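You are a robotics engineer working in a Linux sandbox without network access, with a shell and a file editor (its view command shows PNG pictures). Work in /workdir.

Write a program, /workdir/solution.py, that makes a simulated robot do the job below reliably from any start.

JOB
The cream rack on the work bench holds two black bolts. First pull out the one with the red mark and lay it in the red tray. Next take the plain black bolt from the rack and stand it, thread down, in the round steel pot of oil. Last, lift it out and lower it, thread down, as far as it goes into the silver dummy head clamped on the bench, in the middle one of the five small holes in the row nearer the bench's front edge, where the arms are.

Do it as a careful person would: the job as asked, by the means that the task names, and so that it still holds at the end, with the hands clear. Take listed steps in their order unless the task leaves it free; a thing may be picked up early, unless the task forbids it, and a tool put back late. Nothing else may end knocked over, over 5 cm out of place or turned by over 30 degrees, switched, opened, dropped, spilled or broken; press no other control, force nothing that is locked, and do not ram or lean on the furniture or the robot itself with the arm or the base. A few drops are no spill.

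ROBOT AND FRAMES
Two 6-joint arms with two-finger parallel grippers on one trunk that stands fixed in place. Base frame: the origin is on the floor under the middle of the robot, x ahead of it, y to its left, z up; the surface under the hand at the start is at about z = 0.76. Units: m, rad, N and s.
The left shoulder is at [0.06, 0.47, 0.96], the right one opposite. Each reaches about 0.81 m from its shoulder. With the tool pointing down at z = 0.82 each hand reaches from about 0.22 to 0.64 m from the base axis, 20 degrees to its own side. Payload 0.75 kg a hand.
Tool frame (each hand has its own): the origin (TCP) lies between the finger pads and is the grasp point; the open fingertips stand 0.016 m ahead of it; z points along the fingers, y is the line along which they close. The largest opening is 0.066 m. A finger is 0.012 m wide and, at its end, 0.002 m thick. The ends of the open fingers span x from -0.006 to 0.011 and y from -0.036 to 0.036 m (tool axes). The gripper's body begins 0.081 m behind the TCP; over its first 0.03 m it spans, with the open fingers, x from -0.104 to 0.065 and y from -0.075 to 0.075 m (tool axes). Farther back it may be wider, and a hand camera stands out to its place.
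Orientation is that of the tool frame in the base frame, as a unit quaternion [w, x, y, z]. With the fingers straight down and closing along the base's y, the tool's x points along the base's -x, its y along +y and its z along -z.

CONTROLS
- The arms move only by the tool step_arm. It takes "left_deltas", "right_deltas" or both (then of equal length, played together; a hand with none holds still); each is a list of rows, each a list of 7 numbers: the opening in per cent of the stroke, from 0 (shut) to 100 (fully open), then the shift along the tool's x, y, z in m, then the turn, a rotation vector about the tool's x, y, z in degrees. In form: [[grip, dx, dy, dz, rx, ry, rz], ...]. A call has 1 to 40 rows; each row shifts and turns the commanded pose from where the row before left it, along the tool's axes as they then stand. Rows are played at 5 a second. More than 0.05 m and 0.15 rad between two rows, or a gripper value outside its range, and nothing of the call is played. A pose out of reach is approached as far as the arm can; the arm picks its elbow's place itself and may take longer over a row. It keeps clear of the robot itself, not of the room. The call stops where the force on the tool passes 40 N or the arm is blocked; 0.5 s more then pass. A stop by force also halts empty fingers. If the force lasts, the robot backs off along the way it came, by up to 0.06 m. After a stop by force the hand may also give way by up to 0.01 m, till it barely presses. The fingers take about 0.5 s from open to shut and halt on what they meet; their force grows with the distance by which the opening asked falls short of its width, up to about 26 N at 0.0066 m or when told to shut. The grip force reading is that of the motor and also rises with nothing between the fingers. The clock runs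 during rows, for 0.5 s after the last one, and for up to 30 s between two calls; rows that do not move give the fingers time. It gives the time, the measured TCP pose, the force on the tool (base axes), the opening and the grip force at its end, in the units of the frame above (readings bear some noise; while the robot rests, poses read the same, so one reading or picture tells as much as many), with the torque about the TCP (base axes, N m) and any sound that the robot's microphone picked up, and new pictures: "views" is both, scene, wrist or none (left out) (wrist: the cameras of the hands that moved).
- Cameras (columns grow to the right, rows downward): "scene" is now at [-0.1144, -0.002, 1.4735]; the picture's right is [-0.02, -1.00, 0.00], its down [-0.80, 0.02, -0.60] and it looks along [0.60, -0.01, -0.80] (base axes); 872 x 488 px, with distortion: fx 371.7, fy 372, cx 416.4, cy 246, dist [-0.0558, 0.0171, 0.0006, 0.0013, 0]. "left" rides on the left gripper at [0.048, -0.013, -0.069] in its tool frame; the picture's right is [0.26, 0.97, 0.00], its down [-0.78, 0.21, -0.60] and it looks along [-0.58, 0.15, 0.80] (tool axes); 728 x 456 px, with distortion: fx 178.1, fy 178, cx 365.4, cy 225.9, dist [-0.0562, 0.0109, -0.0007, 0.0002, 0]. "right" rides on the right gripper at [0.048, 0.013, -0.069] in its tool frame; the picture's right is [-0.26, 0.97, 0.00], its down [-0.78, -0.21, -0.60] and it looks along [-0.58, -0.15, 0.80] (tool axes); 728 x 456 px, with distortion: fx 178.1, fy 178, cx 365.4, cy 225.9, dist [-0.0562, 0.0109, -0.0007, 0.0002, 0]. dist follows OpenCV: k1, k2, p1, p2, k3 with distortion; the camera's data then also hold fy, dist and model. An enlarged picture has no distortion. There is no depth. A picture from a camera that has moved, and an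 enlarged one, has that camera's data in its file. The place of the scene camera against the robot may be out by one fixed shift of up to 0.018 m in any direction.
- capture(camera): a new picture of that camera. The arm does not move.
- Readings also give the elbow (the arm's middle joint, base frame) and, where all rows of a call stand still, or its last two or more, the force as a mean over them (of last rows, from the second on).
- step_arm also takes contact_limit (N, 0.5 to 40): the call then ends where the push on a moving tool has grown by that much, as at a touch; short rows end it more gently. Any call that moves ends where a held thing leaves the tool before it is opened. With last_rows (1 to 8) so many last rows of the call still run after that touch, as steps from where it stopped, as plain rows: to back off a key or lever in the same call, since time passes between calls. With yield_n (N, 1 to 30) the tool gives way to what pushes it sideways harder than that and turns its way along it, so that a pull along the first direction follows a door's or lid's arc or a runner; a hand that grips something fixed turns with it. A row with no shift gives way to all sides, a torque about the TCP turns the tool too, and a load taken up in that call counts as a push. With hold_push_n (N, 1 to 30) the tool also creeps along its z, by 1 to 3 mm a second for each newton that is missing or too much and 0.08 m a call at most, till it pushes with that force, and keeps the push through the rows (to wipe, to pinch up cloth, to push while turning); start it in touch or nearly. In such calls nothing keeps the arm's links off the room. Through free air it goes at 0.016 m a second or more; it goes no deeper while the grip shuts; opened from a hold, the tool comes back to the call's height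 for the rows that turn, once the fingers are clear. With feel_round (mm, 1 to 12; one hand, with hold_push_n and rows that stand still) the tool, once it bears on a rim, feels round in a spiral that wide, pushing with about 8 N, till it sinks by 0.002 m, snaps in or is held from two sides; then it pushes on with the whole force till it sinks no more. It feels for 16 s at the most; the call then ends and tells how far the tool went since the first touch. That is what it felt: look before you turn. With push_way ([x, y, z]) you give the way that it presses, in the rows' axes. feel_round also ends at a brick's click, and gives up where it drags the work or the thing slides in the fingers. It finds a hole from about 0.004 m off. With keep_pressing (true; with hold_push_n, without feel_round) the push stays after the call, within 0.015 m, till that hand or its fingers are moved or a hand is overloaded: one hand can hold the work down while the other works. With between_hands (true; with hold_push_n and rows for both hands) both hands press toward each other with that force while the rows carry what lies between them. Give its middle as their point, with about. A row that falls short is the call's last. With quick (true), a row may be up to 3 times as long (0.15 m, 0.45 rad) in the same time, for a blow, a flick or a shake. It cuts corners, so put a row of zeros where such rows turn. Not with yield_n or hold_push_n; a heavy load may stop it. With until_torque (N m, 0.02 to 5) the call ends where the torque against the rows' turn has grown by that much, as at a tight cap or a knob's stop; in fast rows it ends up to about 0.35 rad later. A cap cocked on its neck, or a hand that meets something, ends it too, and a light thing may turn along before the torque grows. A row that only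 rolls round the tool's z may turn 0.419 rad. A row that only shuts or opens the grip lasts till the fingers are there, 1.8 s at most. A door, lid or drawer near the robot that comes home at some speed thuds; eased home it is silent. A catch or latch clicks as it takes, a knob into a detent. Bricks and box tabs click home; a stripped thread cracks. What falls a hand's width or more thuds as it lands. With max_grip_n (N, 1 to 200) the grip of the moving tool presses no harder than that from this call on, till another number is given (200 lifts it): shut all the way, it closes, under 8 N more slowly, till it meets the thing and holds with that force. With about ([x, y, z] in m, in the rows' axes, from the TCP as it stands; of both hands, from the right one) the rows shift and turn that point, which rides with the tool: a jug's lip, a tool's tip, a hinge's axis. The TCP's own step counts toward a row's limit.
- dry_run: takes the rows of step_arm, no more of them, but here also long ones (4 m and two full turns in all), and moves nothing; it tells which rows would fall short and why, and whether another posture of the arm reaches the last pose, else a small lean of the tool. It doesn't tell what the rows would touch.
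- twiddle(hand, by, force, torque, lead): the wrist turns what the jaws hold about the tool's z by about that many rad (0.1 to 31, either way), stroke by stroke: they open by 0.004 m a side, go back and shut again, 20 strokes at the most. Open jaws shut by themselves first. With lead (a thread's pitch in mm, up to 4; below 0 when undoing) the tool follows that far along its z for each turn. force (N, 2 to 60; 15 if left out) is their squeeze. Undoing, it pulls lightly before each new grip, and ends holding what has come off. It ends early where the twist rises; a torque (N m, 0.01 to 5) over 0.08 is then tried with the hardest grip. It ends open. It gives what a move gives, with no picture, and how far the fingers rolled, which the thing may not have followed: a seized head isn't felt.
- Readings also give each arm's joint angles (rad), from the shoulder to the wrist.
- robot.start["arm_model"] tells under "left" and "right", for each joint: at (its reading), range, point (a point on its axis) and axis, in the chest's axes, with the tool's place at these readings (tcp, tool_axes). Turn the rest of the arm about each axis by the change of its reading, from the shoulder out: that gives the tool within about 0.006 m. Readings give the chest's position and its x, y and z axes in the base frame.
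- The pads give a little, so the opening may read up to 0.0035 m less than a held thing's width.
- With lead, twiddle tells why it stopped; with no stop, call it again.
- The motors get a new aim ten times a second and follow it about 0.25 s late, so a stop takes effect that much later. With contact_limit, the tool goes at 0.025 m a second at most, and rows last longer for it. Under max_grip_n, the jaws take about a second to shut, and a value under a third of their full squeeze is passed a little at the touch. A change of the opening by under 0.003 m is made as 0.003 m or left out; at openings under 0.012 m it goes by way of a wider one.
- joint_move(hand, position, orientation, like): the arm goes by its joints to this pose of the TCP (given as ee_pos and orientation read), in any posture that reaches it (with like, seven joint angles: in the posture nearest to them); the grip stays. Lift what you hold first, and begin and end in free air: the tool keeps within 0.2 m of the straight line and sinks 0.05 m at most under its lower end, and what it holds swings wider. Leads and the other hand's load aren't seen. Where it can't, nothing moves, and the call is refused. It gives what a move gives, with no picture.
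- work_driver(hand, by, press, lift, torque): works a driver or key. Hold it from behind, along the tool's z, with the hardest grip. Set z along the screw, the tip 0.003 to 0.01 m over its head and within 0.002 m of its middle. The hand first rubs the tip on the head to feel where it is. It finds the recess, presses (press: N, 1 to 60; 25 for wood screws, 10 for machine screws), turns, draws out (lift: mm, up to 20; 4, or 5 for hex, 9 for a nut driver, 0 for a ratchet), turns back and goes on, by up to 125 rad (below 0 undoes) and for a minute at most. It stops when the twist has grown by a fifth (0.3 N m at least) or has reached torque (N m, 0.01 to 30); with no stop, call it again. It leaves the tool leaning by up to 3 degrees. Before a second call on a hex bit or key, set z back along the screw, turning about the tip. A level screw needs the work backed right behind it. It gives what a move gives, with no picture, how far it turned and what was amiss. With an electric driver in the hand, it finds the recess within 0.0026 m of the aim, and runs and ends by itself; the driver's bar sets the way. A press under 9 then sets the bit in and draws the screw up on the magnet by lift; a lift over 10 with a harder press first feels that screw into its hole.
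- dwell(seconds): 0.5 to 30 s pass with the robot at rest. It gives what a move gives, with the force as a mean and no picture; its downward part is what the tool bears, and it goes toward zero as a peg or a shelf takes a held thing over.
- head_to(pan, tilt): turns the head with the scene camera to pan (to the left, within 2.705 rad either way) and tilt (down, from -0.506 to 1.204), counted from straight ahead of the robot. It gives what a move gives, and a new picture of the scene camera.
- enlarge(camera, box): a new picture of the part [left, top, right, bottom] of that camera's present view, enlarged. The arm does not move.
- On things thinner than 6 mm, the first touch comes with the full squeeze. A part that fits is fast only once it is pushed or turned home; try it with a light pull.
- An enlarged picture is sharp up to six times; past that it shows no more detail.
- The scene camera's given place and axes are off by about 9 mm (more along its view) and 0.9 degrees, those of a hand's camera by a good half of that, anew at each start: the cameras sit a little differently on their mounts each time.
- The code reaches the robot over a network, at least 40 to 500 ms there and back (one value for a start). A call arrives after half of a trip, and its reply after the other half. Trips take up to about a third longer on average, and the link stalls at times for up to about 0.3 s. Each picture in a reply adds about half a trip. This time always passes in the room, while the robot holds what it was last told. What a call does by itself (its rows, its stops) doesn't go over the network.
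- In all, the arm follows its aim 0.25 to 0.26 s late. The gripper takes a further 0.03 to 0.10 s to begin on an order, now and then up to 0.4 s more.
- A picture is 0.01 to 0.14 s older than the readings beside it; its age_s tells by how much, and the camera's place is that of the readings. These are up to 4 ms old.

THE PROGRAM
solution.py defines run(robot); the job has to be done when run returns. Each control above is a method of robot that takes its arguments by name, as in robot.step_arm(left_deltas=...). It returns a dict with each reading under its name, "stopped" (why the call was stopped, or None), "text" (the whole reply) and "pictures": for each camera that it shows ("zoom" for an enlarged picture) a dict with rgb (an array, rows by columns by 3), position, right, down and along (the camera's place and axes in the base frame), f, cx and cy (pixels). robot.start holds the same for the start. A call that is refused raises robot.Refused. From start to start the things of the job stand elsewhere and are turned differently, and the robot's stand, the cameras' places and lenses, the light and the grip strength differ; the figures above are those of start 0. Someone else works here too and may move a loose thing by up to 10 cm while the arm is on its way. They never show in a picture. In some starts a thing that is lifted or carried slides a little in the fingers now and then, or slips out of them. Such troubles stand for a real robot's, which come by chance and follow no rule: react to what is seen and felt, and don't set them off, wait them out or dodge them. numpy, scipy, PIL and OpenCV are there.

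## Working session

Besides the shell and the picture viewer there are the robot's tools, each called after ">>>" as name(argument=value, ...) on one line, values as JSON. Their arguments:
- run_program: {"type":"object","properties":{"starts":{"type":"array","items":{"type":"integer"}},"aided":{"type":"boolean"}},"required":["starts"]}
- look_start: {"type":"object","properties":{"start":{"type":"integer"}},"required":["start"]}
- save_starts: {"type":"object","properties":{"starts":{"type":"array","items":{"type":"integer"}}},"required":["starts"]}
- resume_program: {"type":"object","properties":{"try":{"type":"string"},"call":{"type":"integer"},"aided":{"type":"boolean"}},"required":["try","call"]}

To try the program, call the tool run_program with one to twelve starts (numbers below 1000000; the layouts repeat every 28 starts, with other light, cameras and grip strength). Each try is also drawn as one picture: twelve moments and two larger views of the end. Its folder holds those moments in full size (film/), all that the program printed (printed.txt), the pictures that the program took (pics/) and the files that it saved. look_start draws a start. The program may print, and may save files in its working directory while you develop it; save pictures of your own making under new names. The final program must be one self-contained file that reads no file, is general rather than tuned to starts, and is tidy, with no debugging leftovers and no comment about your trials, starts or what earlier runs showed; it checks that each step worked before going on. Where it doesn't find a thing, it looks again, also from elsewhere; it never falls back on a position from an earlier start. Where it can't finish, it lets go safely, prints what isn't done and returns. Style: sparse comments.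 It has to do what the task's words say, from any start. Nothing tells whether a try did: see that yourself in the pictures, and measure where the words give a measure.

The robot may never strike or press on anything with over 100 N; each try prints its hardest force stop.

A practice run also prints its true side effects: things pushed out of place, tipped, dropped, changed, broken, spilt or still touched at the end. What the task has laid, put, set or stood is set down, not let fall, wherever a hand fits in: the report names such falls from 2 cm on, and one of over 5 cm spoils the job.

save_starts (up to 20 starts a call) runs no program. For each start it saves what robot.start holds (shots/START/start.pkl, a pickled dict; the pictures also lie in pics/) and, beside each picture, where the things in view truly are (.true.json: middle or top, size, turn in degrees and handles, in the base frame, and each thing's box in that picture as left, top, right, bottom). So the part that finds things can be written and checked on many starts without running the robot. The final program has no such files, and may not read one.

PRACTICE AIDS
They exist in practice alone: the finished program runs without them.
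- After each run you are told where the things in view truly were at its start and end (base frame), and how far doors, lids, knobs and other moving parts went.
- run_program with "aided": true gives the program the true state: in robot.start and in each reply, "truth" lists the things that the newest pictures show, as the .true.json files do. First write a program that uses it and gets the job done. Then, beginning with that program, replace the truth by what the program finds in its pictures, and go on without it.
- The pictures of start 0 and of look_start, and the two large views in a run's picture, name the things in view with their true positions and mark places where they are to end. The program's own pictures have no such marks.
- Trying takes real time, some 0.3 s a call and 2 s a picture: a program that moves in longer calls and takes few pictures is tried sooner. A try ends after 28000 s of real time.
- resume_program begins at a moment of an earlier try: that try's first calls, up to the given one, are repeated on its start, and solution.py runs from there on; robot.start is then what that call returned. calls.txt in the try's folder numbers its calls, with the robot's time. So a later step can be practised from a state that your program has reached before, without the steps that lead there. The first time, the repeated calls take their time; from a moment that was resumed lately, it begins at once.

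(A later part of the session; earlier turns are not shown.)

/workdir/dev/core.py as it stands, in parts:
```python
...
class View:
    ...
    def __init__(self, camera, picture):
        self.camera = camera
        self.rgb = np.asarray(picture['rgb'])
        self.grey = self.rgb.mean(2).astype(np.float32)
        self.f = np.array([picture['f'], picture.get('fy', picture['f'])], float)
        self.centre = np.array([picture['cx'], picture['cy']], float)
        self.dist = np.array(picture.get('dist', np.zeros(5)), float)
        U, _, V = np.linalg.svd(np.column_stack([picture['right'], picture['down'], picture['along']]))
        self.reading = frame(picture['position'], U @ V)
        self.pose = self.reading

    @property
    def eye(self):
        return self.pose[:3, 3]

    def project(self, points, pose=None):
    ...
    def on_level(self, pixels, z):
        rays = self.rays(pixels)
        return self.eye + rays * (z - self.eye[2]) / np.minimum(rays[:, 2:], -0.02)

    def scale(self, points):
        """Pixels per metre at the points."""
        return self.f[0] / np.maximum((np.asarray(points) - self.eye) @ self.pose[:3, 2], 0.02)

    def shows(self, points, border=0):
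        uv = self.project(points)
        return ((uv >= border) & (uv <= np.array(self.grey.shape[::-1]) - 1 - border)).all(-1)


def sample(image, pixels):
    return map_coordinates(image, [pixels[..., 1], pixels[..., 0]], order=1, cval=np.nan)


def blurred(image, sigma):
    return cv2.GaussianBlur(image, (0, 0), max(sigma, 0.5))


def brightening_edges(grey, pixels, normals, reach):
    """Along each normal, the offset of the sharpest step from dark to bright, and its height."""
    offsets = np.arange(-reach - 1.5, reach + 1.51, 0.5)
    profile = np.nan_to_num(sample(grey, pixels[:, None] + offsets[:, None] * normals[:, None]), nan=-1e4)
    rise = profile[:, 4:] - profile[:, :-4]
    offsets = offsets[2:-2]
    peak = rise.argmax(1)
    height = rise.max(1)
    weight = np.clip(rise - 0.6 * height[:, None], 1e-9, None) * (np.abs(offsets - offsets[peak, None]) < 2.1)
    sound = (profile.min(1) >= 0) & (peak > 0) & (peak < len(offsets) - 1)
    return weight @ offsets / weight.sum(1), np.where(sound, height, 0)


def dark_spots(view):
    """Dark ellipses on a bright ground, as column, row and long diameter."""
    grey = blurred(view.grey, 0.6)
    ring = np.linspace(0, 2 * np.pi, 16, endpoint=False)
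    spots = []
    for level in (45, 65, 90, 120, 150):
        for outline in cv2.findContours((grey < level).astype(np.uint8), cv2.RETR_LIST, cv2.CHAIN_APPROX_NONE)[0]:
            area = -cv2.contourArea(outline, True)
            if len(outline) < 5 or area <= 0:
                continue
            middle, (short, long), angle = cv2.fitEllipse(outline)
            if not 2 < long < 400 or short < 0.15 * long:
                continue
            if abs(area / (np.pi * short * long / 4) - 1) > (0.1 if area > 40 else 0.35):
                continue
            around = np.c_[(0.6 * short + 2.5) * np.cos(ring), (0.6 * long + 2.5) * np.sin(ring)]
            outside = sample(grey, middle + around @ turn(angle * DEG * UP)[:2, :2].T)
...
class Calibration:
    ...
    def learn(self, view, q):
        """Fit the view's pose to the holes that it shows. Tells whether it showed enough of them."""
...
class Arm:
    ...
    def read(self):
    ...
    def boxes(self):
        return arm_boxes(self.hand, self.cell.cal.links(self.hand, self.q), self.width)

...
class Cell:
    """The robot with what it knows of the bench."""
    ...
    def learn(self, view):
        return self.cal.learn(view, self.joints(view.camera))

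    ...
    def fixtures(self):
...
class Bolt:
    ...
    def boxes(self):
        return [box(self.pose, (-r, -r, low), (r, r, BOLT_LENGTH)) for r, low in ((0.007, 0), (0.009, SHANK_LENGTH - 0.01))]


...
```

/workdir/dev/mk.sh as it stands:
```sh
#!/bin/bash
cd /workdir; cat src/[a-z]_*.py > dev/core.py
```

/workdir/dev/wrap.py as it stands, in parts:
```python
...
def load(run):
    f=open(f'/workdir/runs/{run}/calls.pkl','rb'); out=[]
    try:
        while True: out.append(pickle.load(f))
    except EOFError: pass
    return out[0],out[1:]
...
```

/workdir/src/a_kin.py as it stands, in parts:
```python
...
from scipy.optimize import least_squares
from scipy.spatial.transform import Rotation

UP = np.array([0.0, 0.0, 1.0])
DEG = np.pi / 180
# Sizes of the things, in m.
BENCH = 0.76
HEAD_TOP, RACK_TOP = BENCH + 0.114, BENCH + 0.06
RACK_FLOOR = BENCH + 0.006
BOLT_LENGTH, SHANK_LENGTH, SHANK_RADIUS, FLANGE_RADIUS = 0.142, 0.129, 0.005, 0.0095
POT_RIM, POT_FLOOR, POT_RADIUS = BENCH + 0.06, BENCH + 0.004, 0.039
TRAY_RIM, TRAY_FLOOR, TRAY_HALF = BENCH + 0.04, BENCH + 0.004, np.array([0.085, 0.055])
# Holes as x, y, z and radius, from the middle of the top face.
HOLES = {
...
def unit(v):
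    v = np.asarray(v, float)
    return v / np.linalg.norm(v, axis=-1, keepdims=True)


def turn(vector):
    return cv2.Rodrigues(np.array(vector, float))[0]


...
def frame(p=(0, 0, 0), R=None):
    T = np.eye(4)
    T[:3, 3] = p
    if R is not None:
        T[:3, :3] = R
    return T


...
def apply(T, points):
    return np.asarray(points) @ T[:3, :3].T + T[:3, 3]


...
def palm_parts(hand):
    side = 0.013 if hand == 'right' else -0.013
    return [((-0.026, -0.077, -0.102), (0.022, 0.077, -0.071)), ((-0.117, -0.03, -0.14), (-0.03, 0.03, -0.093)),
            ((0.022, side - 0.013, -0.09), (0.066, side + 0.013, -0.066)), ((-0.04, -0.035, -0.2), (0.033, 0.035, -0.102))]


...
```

View /workdir/tmp/m.png

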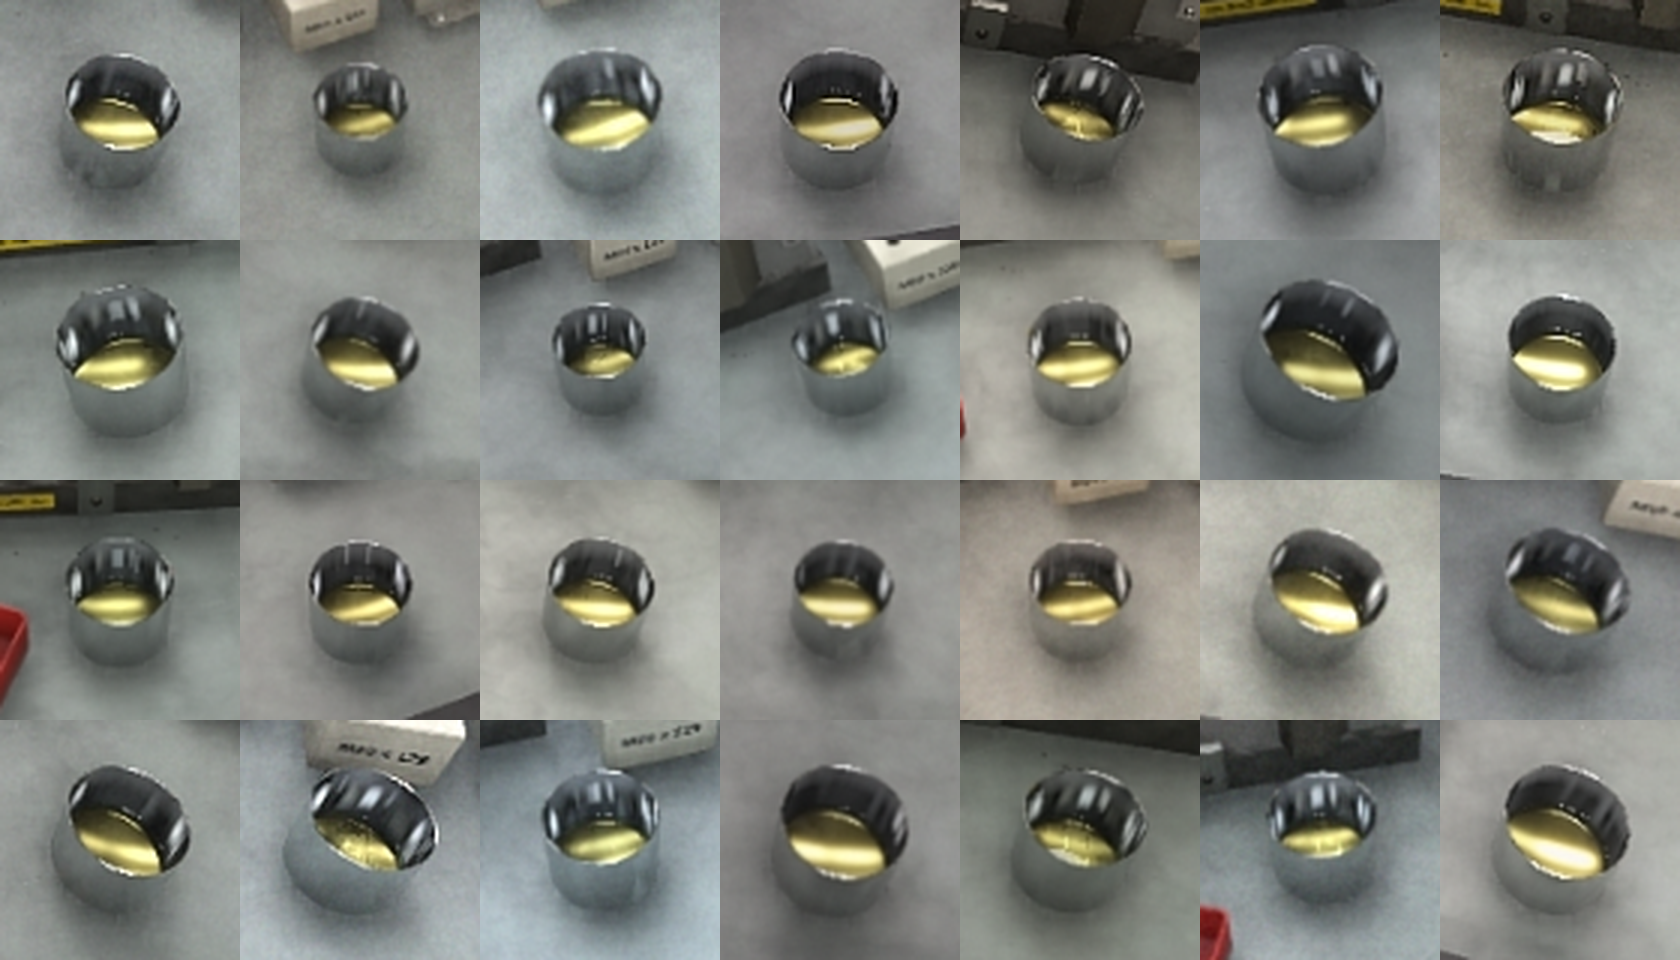

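```bash
cd /workdir; cat > src/b_see.py <<'E'
# ---------------------------------------------------------------- finding things

def fit_patch(view, colour, level, outline, guesses, least_area):
    """Fit an outline to each patch of a colour on the bench. Gives the parameters of the best fit, or None.

    The outline gives, for parameters and rays, how far outside the thing each ray passes.
    """
    step = max(1, int(0.0015 * view.scale(view.on_level([view.centre], level))[0]))
    rows, columns = np.mgrid[:colour.shape[0]:step, :colour.shape[1]:step]
    pixels = np.stack([columns, rows], -1)
    rays = view.rays(pixels).reshape(*rows.shape, 3)
    points = view.on_level(pixels, level).reshape(rays.shape)
    seen = view.sees(points) & (np.abs(points - BENCH_MIDDLE) < BENCH_HALF).all(-1)
    count, labels = cv2.connectedComponents((colour[::step, ::step] & seen).astype(np.uint8))
    best, found = 0.75, None
    for label in range(1, count):
        inside = points[labels == label]
        area = len(inside) * (step / view.scale(inside[0])) ** 2
        if area < least_area:
            continue
        patch = cv2.fillConvexPoly(np.zeros(rows.shape), cv2.convexHull(pixels[labels == label] // step), 1)
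        middle = inside.mean(0)
        near = seen & (np.linalg.norm(points - middle, axis=-1) < np.linalg.norm(inside - middle, axis=1).max() + 0.05)
        for guess in guesses(middle):
            for softness in (0.006, 0.0015):
                guess = least_squares(lambda v: expit(-outline(v, rays[near]) / softness) - patch[near], guess,
                                      x_scale='jac', max_nfev=20).x
            drawn, shown = outline(guess, rays[near]) < 0, patch[near] > 0
            overlap = (drawn & shown).sum() / (drawn | shown).sum()
            if overlap > best and shown.sum() > 0.6 * (outline(guess, rays.reshape(-1, 3)) < 0).sum():
                best, found = overlap, guess
    return found


def crossing(view, rays, z):
    return view.eye[:2] + rays[:, :2] * (z - view.eye[2]) / np.minimum(rays[:, 2:], -0.02)


def find_tray(view):
    """The frame in the middle of the red tray's rim."""
    def outline(v, rays):
        spin = turn(v[2] * UP)[:2, :2]
        return np.min([(np.abs((crossing(view, rays, z) - v[:2]) @ spin) - TRAY_HALF + TRAY_DRAFT * (TRAY_RIM - z)).max(1)
                       for z in np.linspace(BENCH, TRAY_RIM, 6)], axis=0)

    red, green, blue = view.tones.transpose(2, 0, 1)
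    found = fit_patch(view, red - np.maximum(green, blue) > 0.35, BENCH + 0.02, outline,
                      lambda p: [(*p[:2], yaw * DEG) for yaw in (0, 60, 120)], 0.006)
    return None if found is None else frame((*found[:2], TRAY_RIM), turn(found[2] * UP))


def find_pot(view):
    """The middle of the pot's rim, from the part of the oil that shows inside it."""
    def outline(v, rays):
        return np.max([np.linalg.norm(crossing(view, rays, z) - v, axis=1) for z in (OIL_LEVEL, POT_RIM)], axis=0) - POT_RADIUS

    red, green, blue = view.tones.transpose(2, 0, 1)
    found = fit_patch(view, (np.minimum(red, green) - blue > 0.2) & (green > -0.3), OIL_LEVEL, outline,
                      lambda p: [crossing(view, unit([p - view.eye]), (OIL_LEVEL + POT_RIM) / 2)[0]], 0.0006)
    return None if found is None else np.array([*found, POT_RIM])


# Places along a bolt at which its outline is tested, and its radius there.
STATIONS = np.r_[np.linspace(0.005, 0.122, 19), 0.131, 0.137]
GIRTH = np.interp(STATIONS, [0.038, 0.04, 0.108, 0.114, 0.128, 0.131, 0.134], [48, 44, 44, 48, 48, 93, 80]) / 1e4


def bolt_evidence(view, tips, axes, slack):
    """For each supposed bolt, how well the picture shows its outline, and how much of that is in sight."""
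    middles = tips[:, None] + STATIONS[:, None] * axes[:, None]
    pixels = view.project(middles)
    spokes = view.project(middles + 0.001 * unit(np.cross(axes, tips - view.eye))[:, None]) - pixels
    inner, outer = (1000 * r[:, None] * spokes for r in (np.maximum(GIRTH - 1.3 * slack, 0), GIRTH + slack))
    sides = [view.step(pixels + s * inner, pixels + s * outer, STATIONS) for s in (-1, 1)]
    seen = view.sees(middles, pixels)
    evidence = ((0.4 * np.maximum(*sides) + 0.6 * np.minimum(*sides)) * seen).sum(1)
    sight = seen.sum(1)
    for end, way, radius in ((0, -1, 0.0037), (BOLT_LENGTH, 1, 0.0078)):
        point = tips + end * axes
        cosine = np.abs((unit(point - view.eye) * axes).sum(1, keepdims=True))
        stretch = way * axes / np.sqrt(np.maximum(1 - cosine ** 2, 0.04))
        inside, outside = (view.project(point + (radius * cosine + d) * stretch)[:, None] for d in (-1.5 * slack, 1.5 * slack))
        seen = 2 * view.sees(point)
        evidence, sight = evidence + seen * view.step(inside, outside, np.array([end]))[:, 0], sight + seen
    return evidence, sight


def fit_bolt(views, supposed, guesses):
    """Breed the guesses till they fit the pictures. Gives the best tip and axis, and the evidence for them.

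    Supposed turns guesses into tips, axes and how unlikely they are.
    """
    random = np.random.default_rng(0)
    for slack in np.geomspace(0.003, 0.0006, 14):
        tips, axes, odds = supposed(guesses)
        evidence, sight = np.sum([np.hstack([bolt_evidence(view, tips[k:k + 20000], axes[k:k + 20000], slack)
                                             for k in range(0, len(tips), 20000)]) for view in views], axis=0)
        best = np.argsort(odds + 0.15 * sight - evidence)[:100]
        a, b, c = guesses[best][random.integers(100, size=(3, 1200))]
        guesses = np.vstack([guesses[best], a + (b - c) * random.uniform(0, 0.8, (1200, 1)) ** 2])
    best = best[:10]
    return tips[best].mean(0), unit(axes[best].mean(0)), evidence[best].mean(), sight[best].mean()


def measure_bolt(views, prior, pivot, spread):
    """The frame of a bolt that is near the prior one, or None.

    The spread is that of the shift, in the bolt's axes, of the point at the pivot's height, and of the two leans.
    """
    def supposed(w):
        d = w * spread
        axes = unit(np.c_[d[:, 3:], np.ones(len(d))])
        return apply(prior, d[:, :3] + pivot * (UP - axes)), axes @ prior[:3, :3].T, 0.5 * np.log1p(w * w / 3).sum(1)

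    tip, axis, evidence, sight = fit_bolt(views, supposed, np.random.default_rng(0).standard_t(4, (8000, 5)))
    measure_bolt.last = evidence, sight
    if evidence < max(3.5, 0.25 * sight):
        return None
    return frame(tip, turn(np.cross(prior[:3, 2], axis) / np.sinc(np.arccos(min(prior[:3, 2] @ axis, 1)) / np.pi)) @ prior[:3, :3])


E
python - <<'E'
import re
p='/workdir/src/b_cal.py'; s=open(p).read()
s=s.replace('''        return ((uv >= border) & (uv <= np.array(self.grey.shape[::-1]) - 1 - border)).all(-1)

''','''        return ((uv >= border) & (uv <= np.array(self.grey.shape[::-1]) - 1 - border)).all(-1)

    @functools.cached_property
    def tones(self):
        """Logarithm of the colours, with the picture's usual grey as zero."""
        tones = np.log(blurred(self.rgb.astype(np.float32), 0.7) + 15)
        pale = (self.grey > np.percentile(self.grey, 40)) & (np.ptp(tones, axis=2) < 0.35)
        return tones - np.median(tones[pale] if pale.any() else tones[0], axis=0)

    def screen(self, solid, dark):
        """Note what hides things: solid boxes what lies behind them, dark ones all along the same ray."""
        rows, columns = np.mgrid[2:self.grey.shape[0] + 2:4, 2:self.grey.shape[1] + 2:4]
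        rays = self.rays(np.stack([columns, rows], -1))
        free = np.where(ray_lengths(self.eye, rays, dark) < 9, 0, ray_lengths(self.eye, rays, solid))
        self.free = np.pad(free.reshape(rows.shape), 1)
        return self

    def sees(self, points, pixels=None):
        pixels = self.project(points) if pixels is None else pixels
        cell = np.clip(pixels // 4 + 1, 0, np.array(self.free.shape[::-1]) - 1).astype(int)
        return np.linalg.norm(points - self.eye, axis=-1) < self.free[cell[..., 1], cell[..., 0]]

    def tones_at(self, pixels):
        return cv2.remap(self.tones, pixels.astype(np.float32), None, cv2.INTER_LINEAR, borderMode=cv2.BORDER_REPLICATE)

    def step(self, inside, outside, stations):
        """How much these pairs of pixels look like a bolt's edge, from 0 to 1: dark steel, or thread amber with oil."""
        red, green, blue = np.moveaxis(self.tones_at(outside) - self.tones_at(inside), -1, 0)
        step = np.maximum(np.maximum(red, green), blue)
        step = np.maximum(step, np.where(stations < THREAD_LENGTH, blue - red, np.where(stations > SHANK_LENGTH, -0.5, -0.2) * green))
        return np.maximum(step, 0) / (np.abs(step) + 0.4)


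def ray_lengths(eye, rays, boxes):
    lengths = np.full(len(rays), 9.0)
    for T, half in boxes:
        start, way = (eye - T[:3, 3]) @ T[:3, :3], rays @ T[:3, :3] + 1e-9
        near, far = ((s * half * np.sign(way) - start) / way for s in (-1, 1))
        near = near.max(1)
        lengths = np.where((near > 0.025) & (near < far.min(1)), np.minimum(lengths, near), lengths)
    return lengths

''')
s=s.replace('''        self.pose = self.reading

''','''        self.pose = self.reading
        self.free = None

''',1)
open(p,'w').write(s)
p='/workdir/src/a_kin.py'; s=open(p).read()
s=s.replace('''from scipy.spatial.transform import Rotation
''','''from scipy.spatial.transform import Rotation
from scipy.special import expit
''')
s=s.replace('''BOLT_LENGTH, SHANK_LENGTH, SHANK_RADIUS, FLANGE_RADIUS = 0.142, 0.129, 0.005, 0.0095
POT_RIM, POT_FLOOR, POT_RADIUS = BENCH + 0.06, BENCH + 0.004, 0.039
TRAY_RIM, TRAY_FLOOR, TRAY_HALF = BENCH + 0.04, BENCH + 0.004, np.array([0.085, 0.055])
''','''HOLE_DEPTH = 0.102
BOLT_LENGTH, SHANK_LENGTH, THREAD_LENGTH = 0.142, 0.129, 0.04
POT_RIM, POT_FLOOR, OIL_LEVEL, POT_RADIUS = BENCH + 0.06, BENCH + 0.004, BENCH + 0.015, 0.038
TRAY_RIM, TRAY_FLOOR, TRAY_HALF, TRAY_DRAFT = BENCH + 0.04, BENCH + 0.004, np.array([0.085, 0.055]), 0.1
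''')
s=s.replace('''BENCH = 0.76
''','''BENCH = 0.76
BENCH_MIDDLE, BENCH_HALF = np.array([0.5, 0.1, BENCH]), np.array([0.34, 0.7, 0.2])
''')
s=s.replace('''((0.022, side - 0.013, -0.09), (0.066, side + 0.013, -0.066)), ((-0.04, -0.035, -0.2), (0.033, 0.035, -0.102))]''','''((0.022, side - 0.013, -0.09), (0.066, side + 0.013, -0.074)),
            ((0.044, side - 0.013, -0.074), (0.056, side + 0.013, -0.066)), ((-0.04, -0.035, -0.2), (0.033, 0.035, -0.102))]''')
open(p,'w').write(s)
E
bash dev/mk.sh
cat > tmp/t_patch.py <<'E'
import sys; sys.path.insert(0,'/workdir/dev')
from core import *; from wrap import *; import core, json
class R: pass
def cell(k):
    r=R(); r.start=pickle.load(open(f'/workdir/shots/{k}/start.pkl','rb')); c=Cell(r)
    t={x['name']:x for x in json.load(open(f'/workdir/shots/{k}/pics/000_scene.true.json'))['things']}
    rk=np.array(t['bolt rack']['centre'])
    c.cal.x[:4]=rk[0]+0.03,rk[1]+0.335,HEAD_TOP,0; c.cal.x[4:8]=rk[0],rk[1],RACK_TOP,0
    return c,t
if __name__=='__main__':
  for k in range(28):
    c,t=cell(k); v=c.lens['scene']
    ok=c.learn(v)
    t0=time.time()
    v.screen(c.fixtures(),sum((a.boxes() for a in c.arms.values()),[]))
    T=find_tray(v); P=find_pot(v)
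    tt=t.get('red parts tray'); tp=t['steel oil pot']
    print(k,ok,'tray',None if T is None else (mm(T[:2,3]-tt['centre'][:2]),((deg(np.arctan2(T[1,0],T[0,0]))-tt['yaw']+90)%180-90).round(1)),'pot',None if P is None else mm(P[:2]-tp['centre'][:2]),round(time.time()-t0,1))
E
python tmp/t_patch.py
```

```text
0 True tray (array([-14.1,  -6. ]), np.float64(0.2)) pot [-16.5  -6.6] 2.8Traceback (most recent call last):
  File "/workdir/tmp/t_patch.py", line 12, in <module>
    c,t=cell(k); v=c.lens['scene']
        ~~~~^^^
  File "/workdir/tmp/t_patch.py", line 7, in cell
    rk=np.array(t['bolt rack']['centre'])
                ~^^^^^^^^^^^^^
KeyError: 'bolt rack'
```

```bash
cd /workdir; cat > tmp/t_patch.py <<'E'
import sys; sys.path.insert(0,'/workdir/dev')
from core import *; from wrap import *; import core, json
class R: pass
def shift(k):
    k%=28
    return (0.05 if k==16 else 0),(0.05 if k in (2,3,7,11,16,18,20) else 0.1 if k in (6,13,23,27) else 0)
def cell(k):
    r=R(); r.start=pickle.load(open(f'/workdir/shots/{k}/start.pkl','rb')); c=Cell(r)
    t={x['name']:x for x in json.load(open(f'/workdir/shots/{k}/pics/000_scene.true.json'))['things']}
    dx,dy=shift(k)
    c.cal.x[:4]=0.63+dx,0.045+dy,HEAD_TOP,0; c.cal.x[4:8]=0.6+dx,-0.29+dy,RACK_TOP,0
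    c.cal.cov[:8,:8]=np.eye(8)*1e-8
    return c,t
if __name__=='__main__':
  E=[];F=[]
  for k in range(28):
    c,t=cell(k); v=c.lens['scene']
    ok=c.learn(v)
    t0=time.time()
    v.screen(c.fixtures(),sum((a.boxes() for a in c.arms.values()),[]))
    T=find_tray(v); P=find_pot(v)
    tt=t.get('red parts tray'); tp=t['steel oil pot']
    print(k,ok,'tray',None if T is None else (mm(T[:2,3]-tt['centre'][:2]),float(((deg(np.arctan2(T[1,0],T[0,0]))-tt['yaw']+90)%180-90).round(1))),'pot',None if P is None else mm(P[:2]-tp['centre'][:2]),round(time.time()-t0,1))
E
python tmp/t_patch.py
```

```text
0 True tray (array([-1.4,  0.2]), 0.3) pot [-4.3  0.2] 3.1
1 True tray (array([-2.4,  0.1]), 0.4) pot None 2.8
2 True tray (array([-1.8, -0.5]), 0.5) pot None 4.7
3 True tray (array([-1.6, -0.4]), 0.1) pot [-4.  -0.9] 3.5
4 True tray (array([-0. ,  0.7]), -0.5) pot None 3.2
5 True tray (array([-1.4,  0. ]), 0.4) pot None 4.0
6 True tray (array([-1.2, -0.6]), -0.3) pot None 3.2
7 True tray (array([-1.8, -0.4]), -0.1) pot None 3.9
8 False tray (array([20.7,  5.7]), -0.7) pot None 2.7
9 True tray (array([-1.5, -0.1]), 0.5) pot None 2.7
10 True tray (array([-2.6, -0.6]), -0.5) pot None 2.9
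11 True tray (array([-2.5, -0.7]), 0.3) pot None 3.0
12 True tray (array([-1.6, -0.7]), 0.0) pot None 3.1
13 True tray (array([-1.4, -0.4]), -0.1) pot [-4.2  0.1] 2.7
14 True tray (array([-1.8, -0.8]), -0.3) pot None 2.9
15 True tray (array([-2.3, -0.8]), -0.5) pot None 3.1
16 True tray (array([-2.6,  0.9]), -0.2) pot [-4.8  1. ] 2.9
17 True tray (array([-2.9, -1.2]), 0.4) pot [-5.   0.3] 2.7
18 True tray (array([-1.9, -0.2]), 0.6) pot None 3.1
19 True tray (array([-0.6, -0.4]), -0.4) pot [-4.5  0.2] 2.7
20 True tray (array([-2.5,  1.5]), -0.1) pot None 3.1
21 True tray (array([-1.3, -0.8]), -0.8) pot None 3.2
22 True tray (array([-1.9, -0.4]), -0.5) pot None 3.4
23 True tray (array([-2.2, -0.5]), 0.1) pot None 3.9
24 True tray (array([-1.8,  0.1]), -0.4) pot None 3.1
25 True tray (array([-1.7, -0.5]), -0.3) pot None 2.9
26 True tray (array([-2.3, -0.4]), 0.1) pot None 3.5
27 True tray (array([-1.4, -0.7]), 0.7) pot None 3.3
```

```bash
cd /workdir; cat > tmp/t_lvl.py <<'E'
import sys; sys.path.insert(0,'/workdir/tmp')
from t_patch import *
from PIL import Image
m=Image.new('RGB',(7*240,4*240))
for k in range(0,28):
    c,t=cell(k); v=c.lens['scene']
    ok=c.learn(v)
    if not ok: continue
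    P=np.array(t['steel oil pot']['centre']); uv=v.project(P).round().astype(int)
    rows,cols=np.mgrid[uv[1]-30:uv[1]+30,uv[0]-30:uv[0]+30]; pix=np.stack([cols,rows],-1); rays=v.rays(pix)
    r,g,b=v.tones[rows,cols].transpose(2,0,1); mask=((np.minimum(r,g)-b>0.2)&(g>-0.3))
    m.paste(Image.fromarray((mask*255).astype(np.uint8)).resize((240,240)),(k%7*240,k//7*240))
    n,lab=cv2.connectedComponents(mask.astype(np.uint8)); l=1+np.argmax([(lab==i).sum() for i in range(1,n)])
    patch=cv2.fillConvexPoly(np.zeros(rows.shape),cv2.convexHull((pix-pix[0,0])[lab==l]),1).ravel()
    f=lambda w: np.max([np.linalg.norm(crossing(v,rays,z)-w[:2],axis=1) for z in (w[2],POT_RIM)],axis=0)-0.037
    w=least_squares(lambda w: expit(-f(w)/0.0015)-patch,[*P[:2],0.78],x_scale='jac').x
    T=np.array(t['red parts tray']['centre']); uv=v.project(T).round().astype(int)
    rows,cols=np.mgrid[uv[1]-60:min(uv[1]+60,487),uv[0]-70:uv[0]+70]; pix=np.stack([cols,rows],-1); rays=v.rays(pix)
    r,g,b=v.tones[rows,cols].transpose(2,0,1); mask=r-np.maximum(g,b)>0.35
    n,lab=cv2.connectedComponents(mask.astype(np.uint8)); l=1+np.argmax([(lab==i).sum() for i in range(1,n)])
    patch=cv2.fillConvexPoly(np.zeros(rows.shape),cv2.convexHull((pix-pix[0,0])[lab==l]),1).ravel()
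    def f2(u):
        spin=turn(u[2]*UP)[:2,:2]
        return np.min([(np.abs((crossing(v,rays,z)-u[:2])@spin)-u[3:5]+u[5]*(TRAY_RIM-z)).max(1) for z in np.linspace(BENCH,TRAY_RIM,6)],axis=0)
    u=least_squares(lambda u: expit(-f2(u)/0.0015)-patch,[*T[:2],t['red parts tray']['yaw']*DEG,0.085,0.055,0.1],x_scale='jac').x
    print(k,mm(w[:2]-P[:2]),mm(w[2]),'| tray',mm(u[:2]-T[:2]),mm(u[3:5]),u[5].round(3))
m.save('tmp/m.png')
E
python tmp/t_lvl.py
```

```text
0 [-3.1 -1.1] 769.2 | tray [1.5 0.4] [83.8 53.9] 0.006
1 [-3.9 -6.4] 757.8 | tray [ 0.6 -0.7] [84.  54.4] -0.001
2 [-3.6 -1.6] 767.9 | tray [0.2 0.2] [84.4 54.5] 0.028
3 [-2.8 -1.7] 769.5 | tray [-1.3 -0.4] [85.5 56. ] 0.094
4 [-1.4  0.9] 765.2 | tray [-0.9  0.2] [86.2 55.7] 0.192
5 [-2.2  5.1] 760.4 | tray [-1.   0.2] [85.3 55.2] 0.08
6 [0.7 3.3] 763.1 | tray [1.1 1. ] [84.7 54.3] 0.012
7 [-2.2  5.4] 759.6 | tray [0.2 0.1] [84.9 54.5] 0.031
9 [-3. -6.] 759.4 | tray [ 1.3 -0.1] [84.7 54. ] 0.005
10 [-2.8 -2.2] 765.8 | tray [-0.2  0.5] [84.3 54.4] 0.01
11 [-2.6  0.2] 759.9 | tray [-2.5 -0.7] [85.1 56. ] 0.108
12 [-4.5 -6.5] 754.2 | tray [ 0.8 -0.4] [84.3 54.9] 0.024
13 [-2.7  0.2] 768.0 | tray [-2.  -0.9] [85.1 56.6] 0.148
14 [-1.6  2. ] 761.7 | tray [1.2 0.1] [83.5 54.4] -0.001
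15 [-4.6 -2.6] 760.8 | tray [-1.   0.2] [84.9 54.5] 0.046
16 [-3.5 -0.3] 768.4 | tray [-2.4  0.9] [85.6 55.7] 0.092
17 [-3.5 -0.6] 767.9 | tray [0.4 0.4] [83.2 53.2] -0.019
18 [-3.1 -2.5] 758.6 | tray [-2.3 -0.3] [85.1 56.7] 0.129
19 [-3.5 -1.6] 768.0 | tray [-0.1 -0.2] [85.6 57.9] 0.115
20 [-3.2 -3.1] 759.5 | tray [0.9 0.7] [84.5 54.1] -0.023
21 [-4.5 -5.4] 751.5 | tray [2.3 0.6] [83.7 54.5] -0.025
22 [-4.2 -6.9] 759.8 | tray [0.9 0.5] [84.1 53.8] 0.001
23 [-2.6 -2.7] 764.9 | tray [-1.9 -0.4] [85.2 55.5] 0.091
24 [-3.7 -2.1] 752.3 | tray [0.2 0.5] [84.3 55. ] 0.031
25 [-2.2 -0.4] 768.4 | tray [-1.5 -0.4] [85.2 56.1] 0.099
26 [-3.1 -0.1] 766.4 | tray [0.  0.4] [84.2 54.6] 0.016
27 [-3.2 -2.1] 753.0 | tray [-1.1 -0.7] [87.7 56. ] 0.121
```

View /workdir/tmp/m.png

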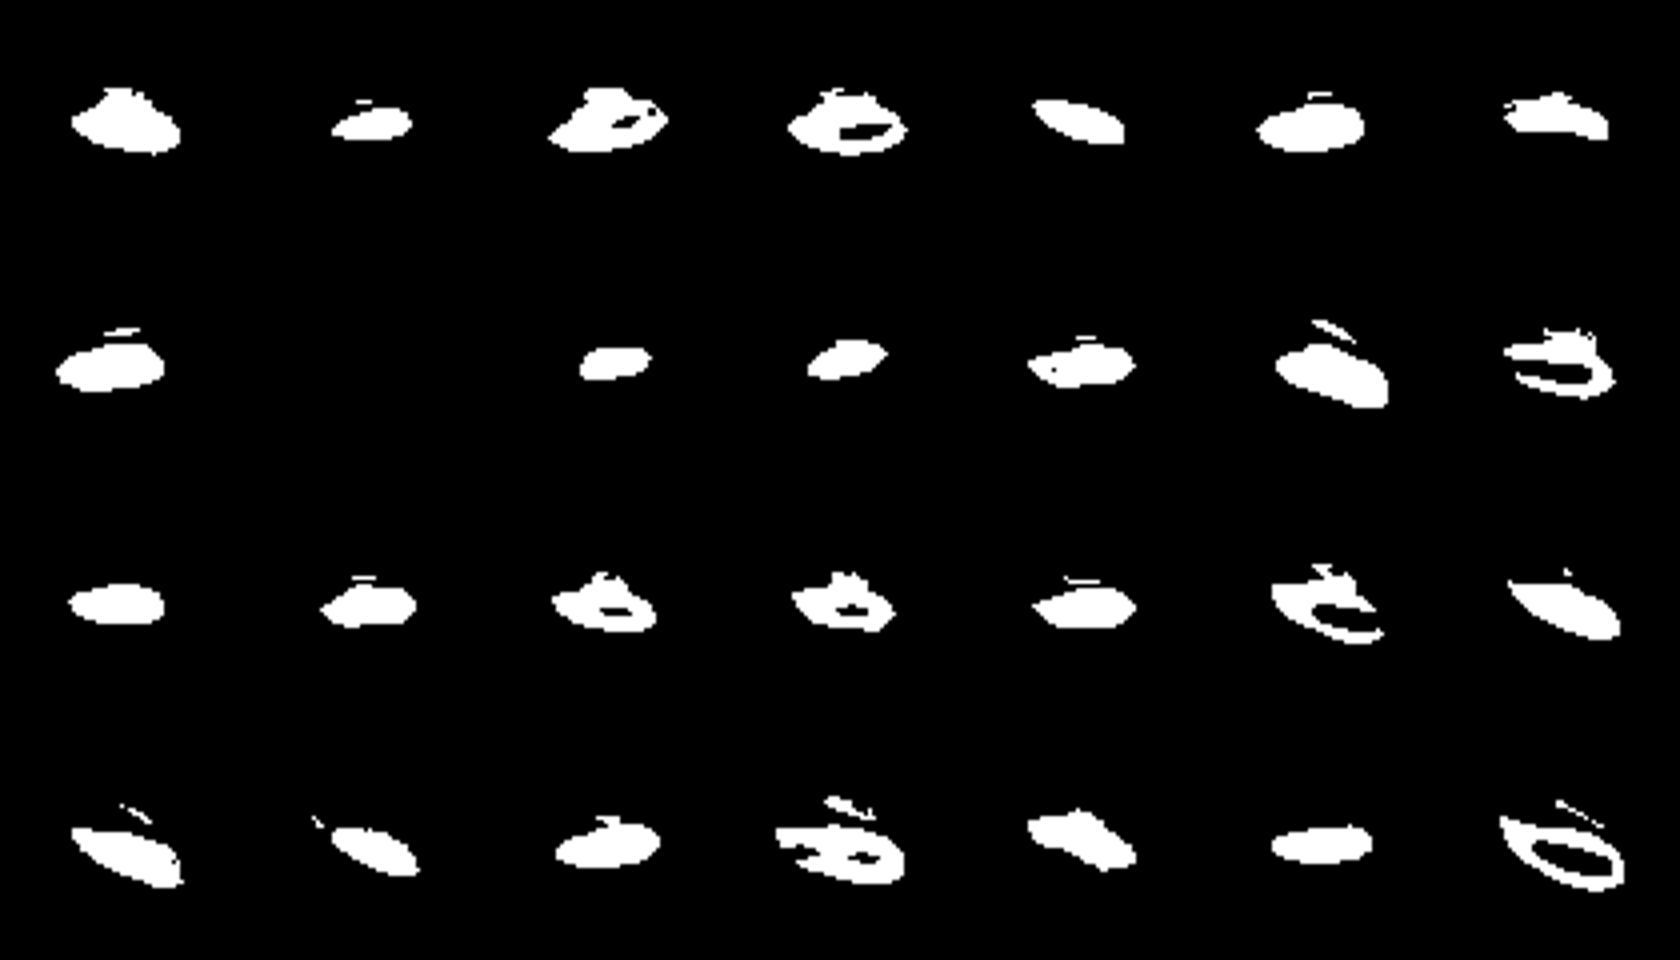

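```bash
cd /workdir; sed -i 's/mask=((np.minimum(r,g)-b>0.2)&(g>-0.3))/mask=((np.minimum(r,g)-b>0.2)\&(g>-1.0))/' tmp/t_lvl.py; python tmp/t_lvl.py | cut -d'|' -f1
```

```text
0 [-3.  -0.1] 774.7 
1 [-2.5 -1.8] 771.3 
2 [-3.4 -0.4] 772.7 
3 [-2.7 -0.9] 774.2 
4 [-1.4  1. ] 771.9 
5 [-2.5  1.8] 771.5 
6 [0.3 1.5] 770.5 
7 [-2.4  1.5] 772.6 
9 [-2.7 -3.5] 768.3 
10 [-2.5 -0.9] 771.7 
11 [-2.6  0.1] 771.3 
12 [-2.5  0.1] 773.6 
13 [-2.7  0.1] 774.0 
14 [-1.7  1.1] 771.4 
15 [-3.6 -0.4] 773.5 
16 [-3.5 -0.3] 773.9 
17 [-3.4 -0.2] 773.8 
18 [-2.4 -0.6] 771.6 
19 [-3.3 -1.2] 774.7 
20 [-2.3 -0.6] 770.9 
21 [-3.1 -0.8] 772.6 
22 [-2.  -0.4] 770.3 
23 [-2.5 -1.6] 771.5 
24 [-3.   0.1] 772.2 
25 [-2.  -0.2] 772.0 
26 [-3.1 -0.2] 773.7 
27 [-2.9 -0.4] 771.6 
```

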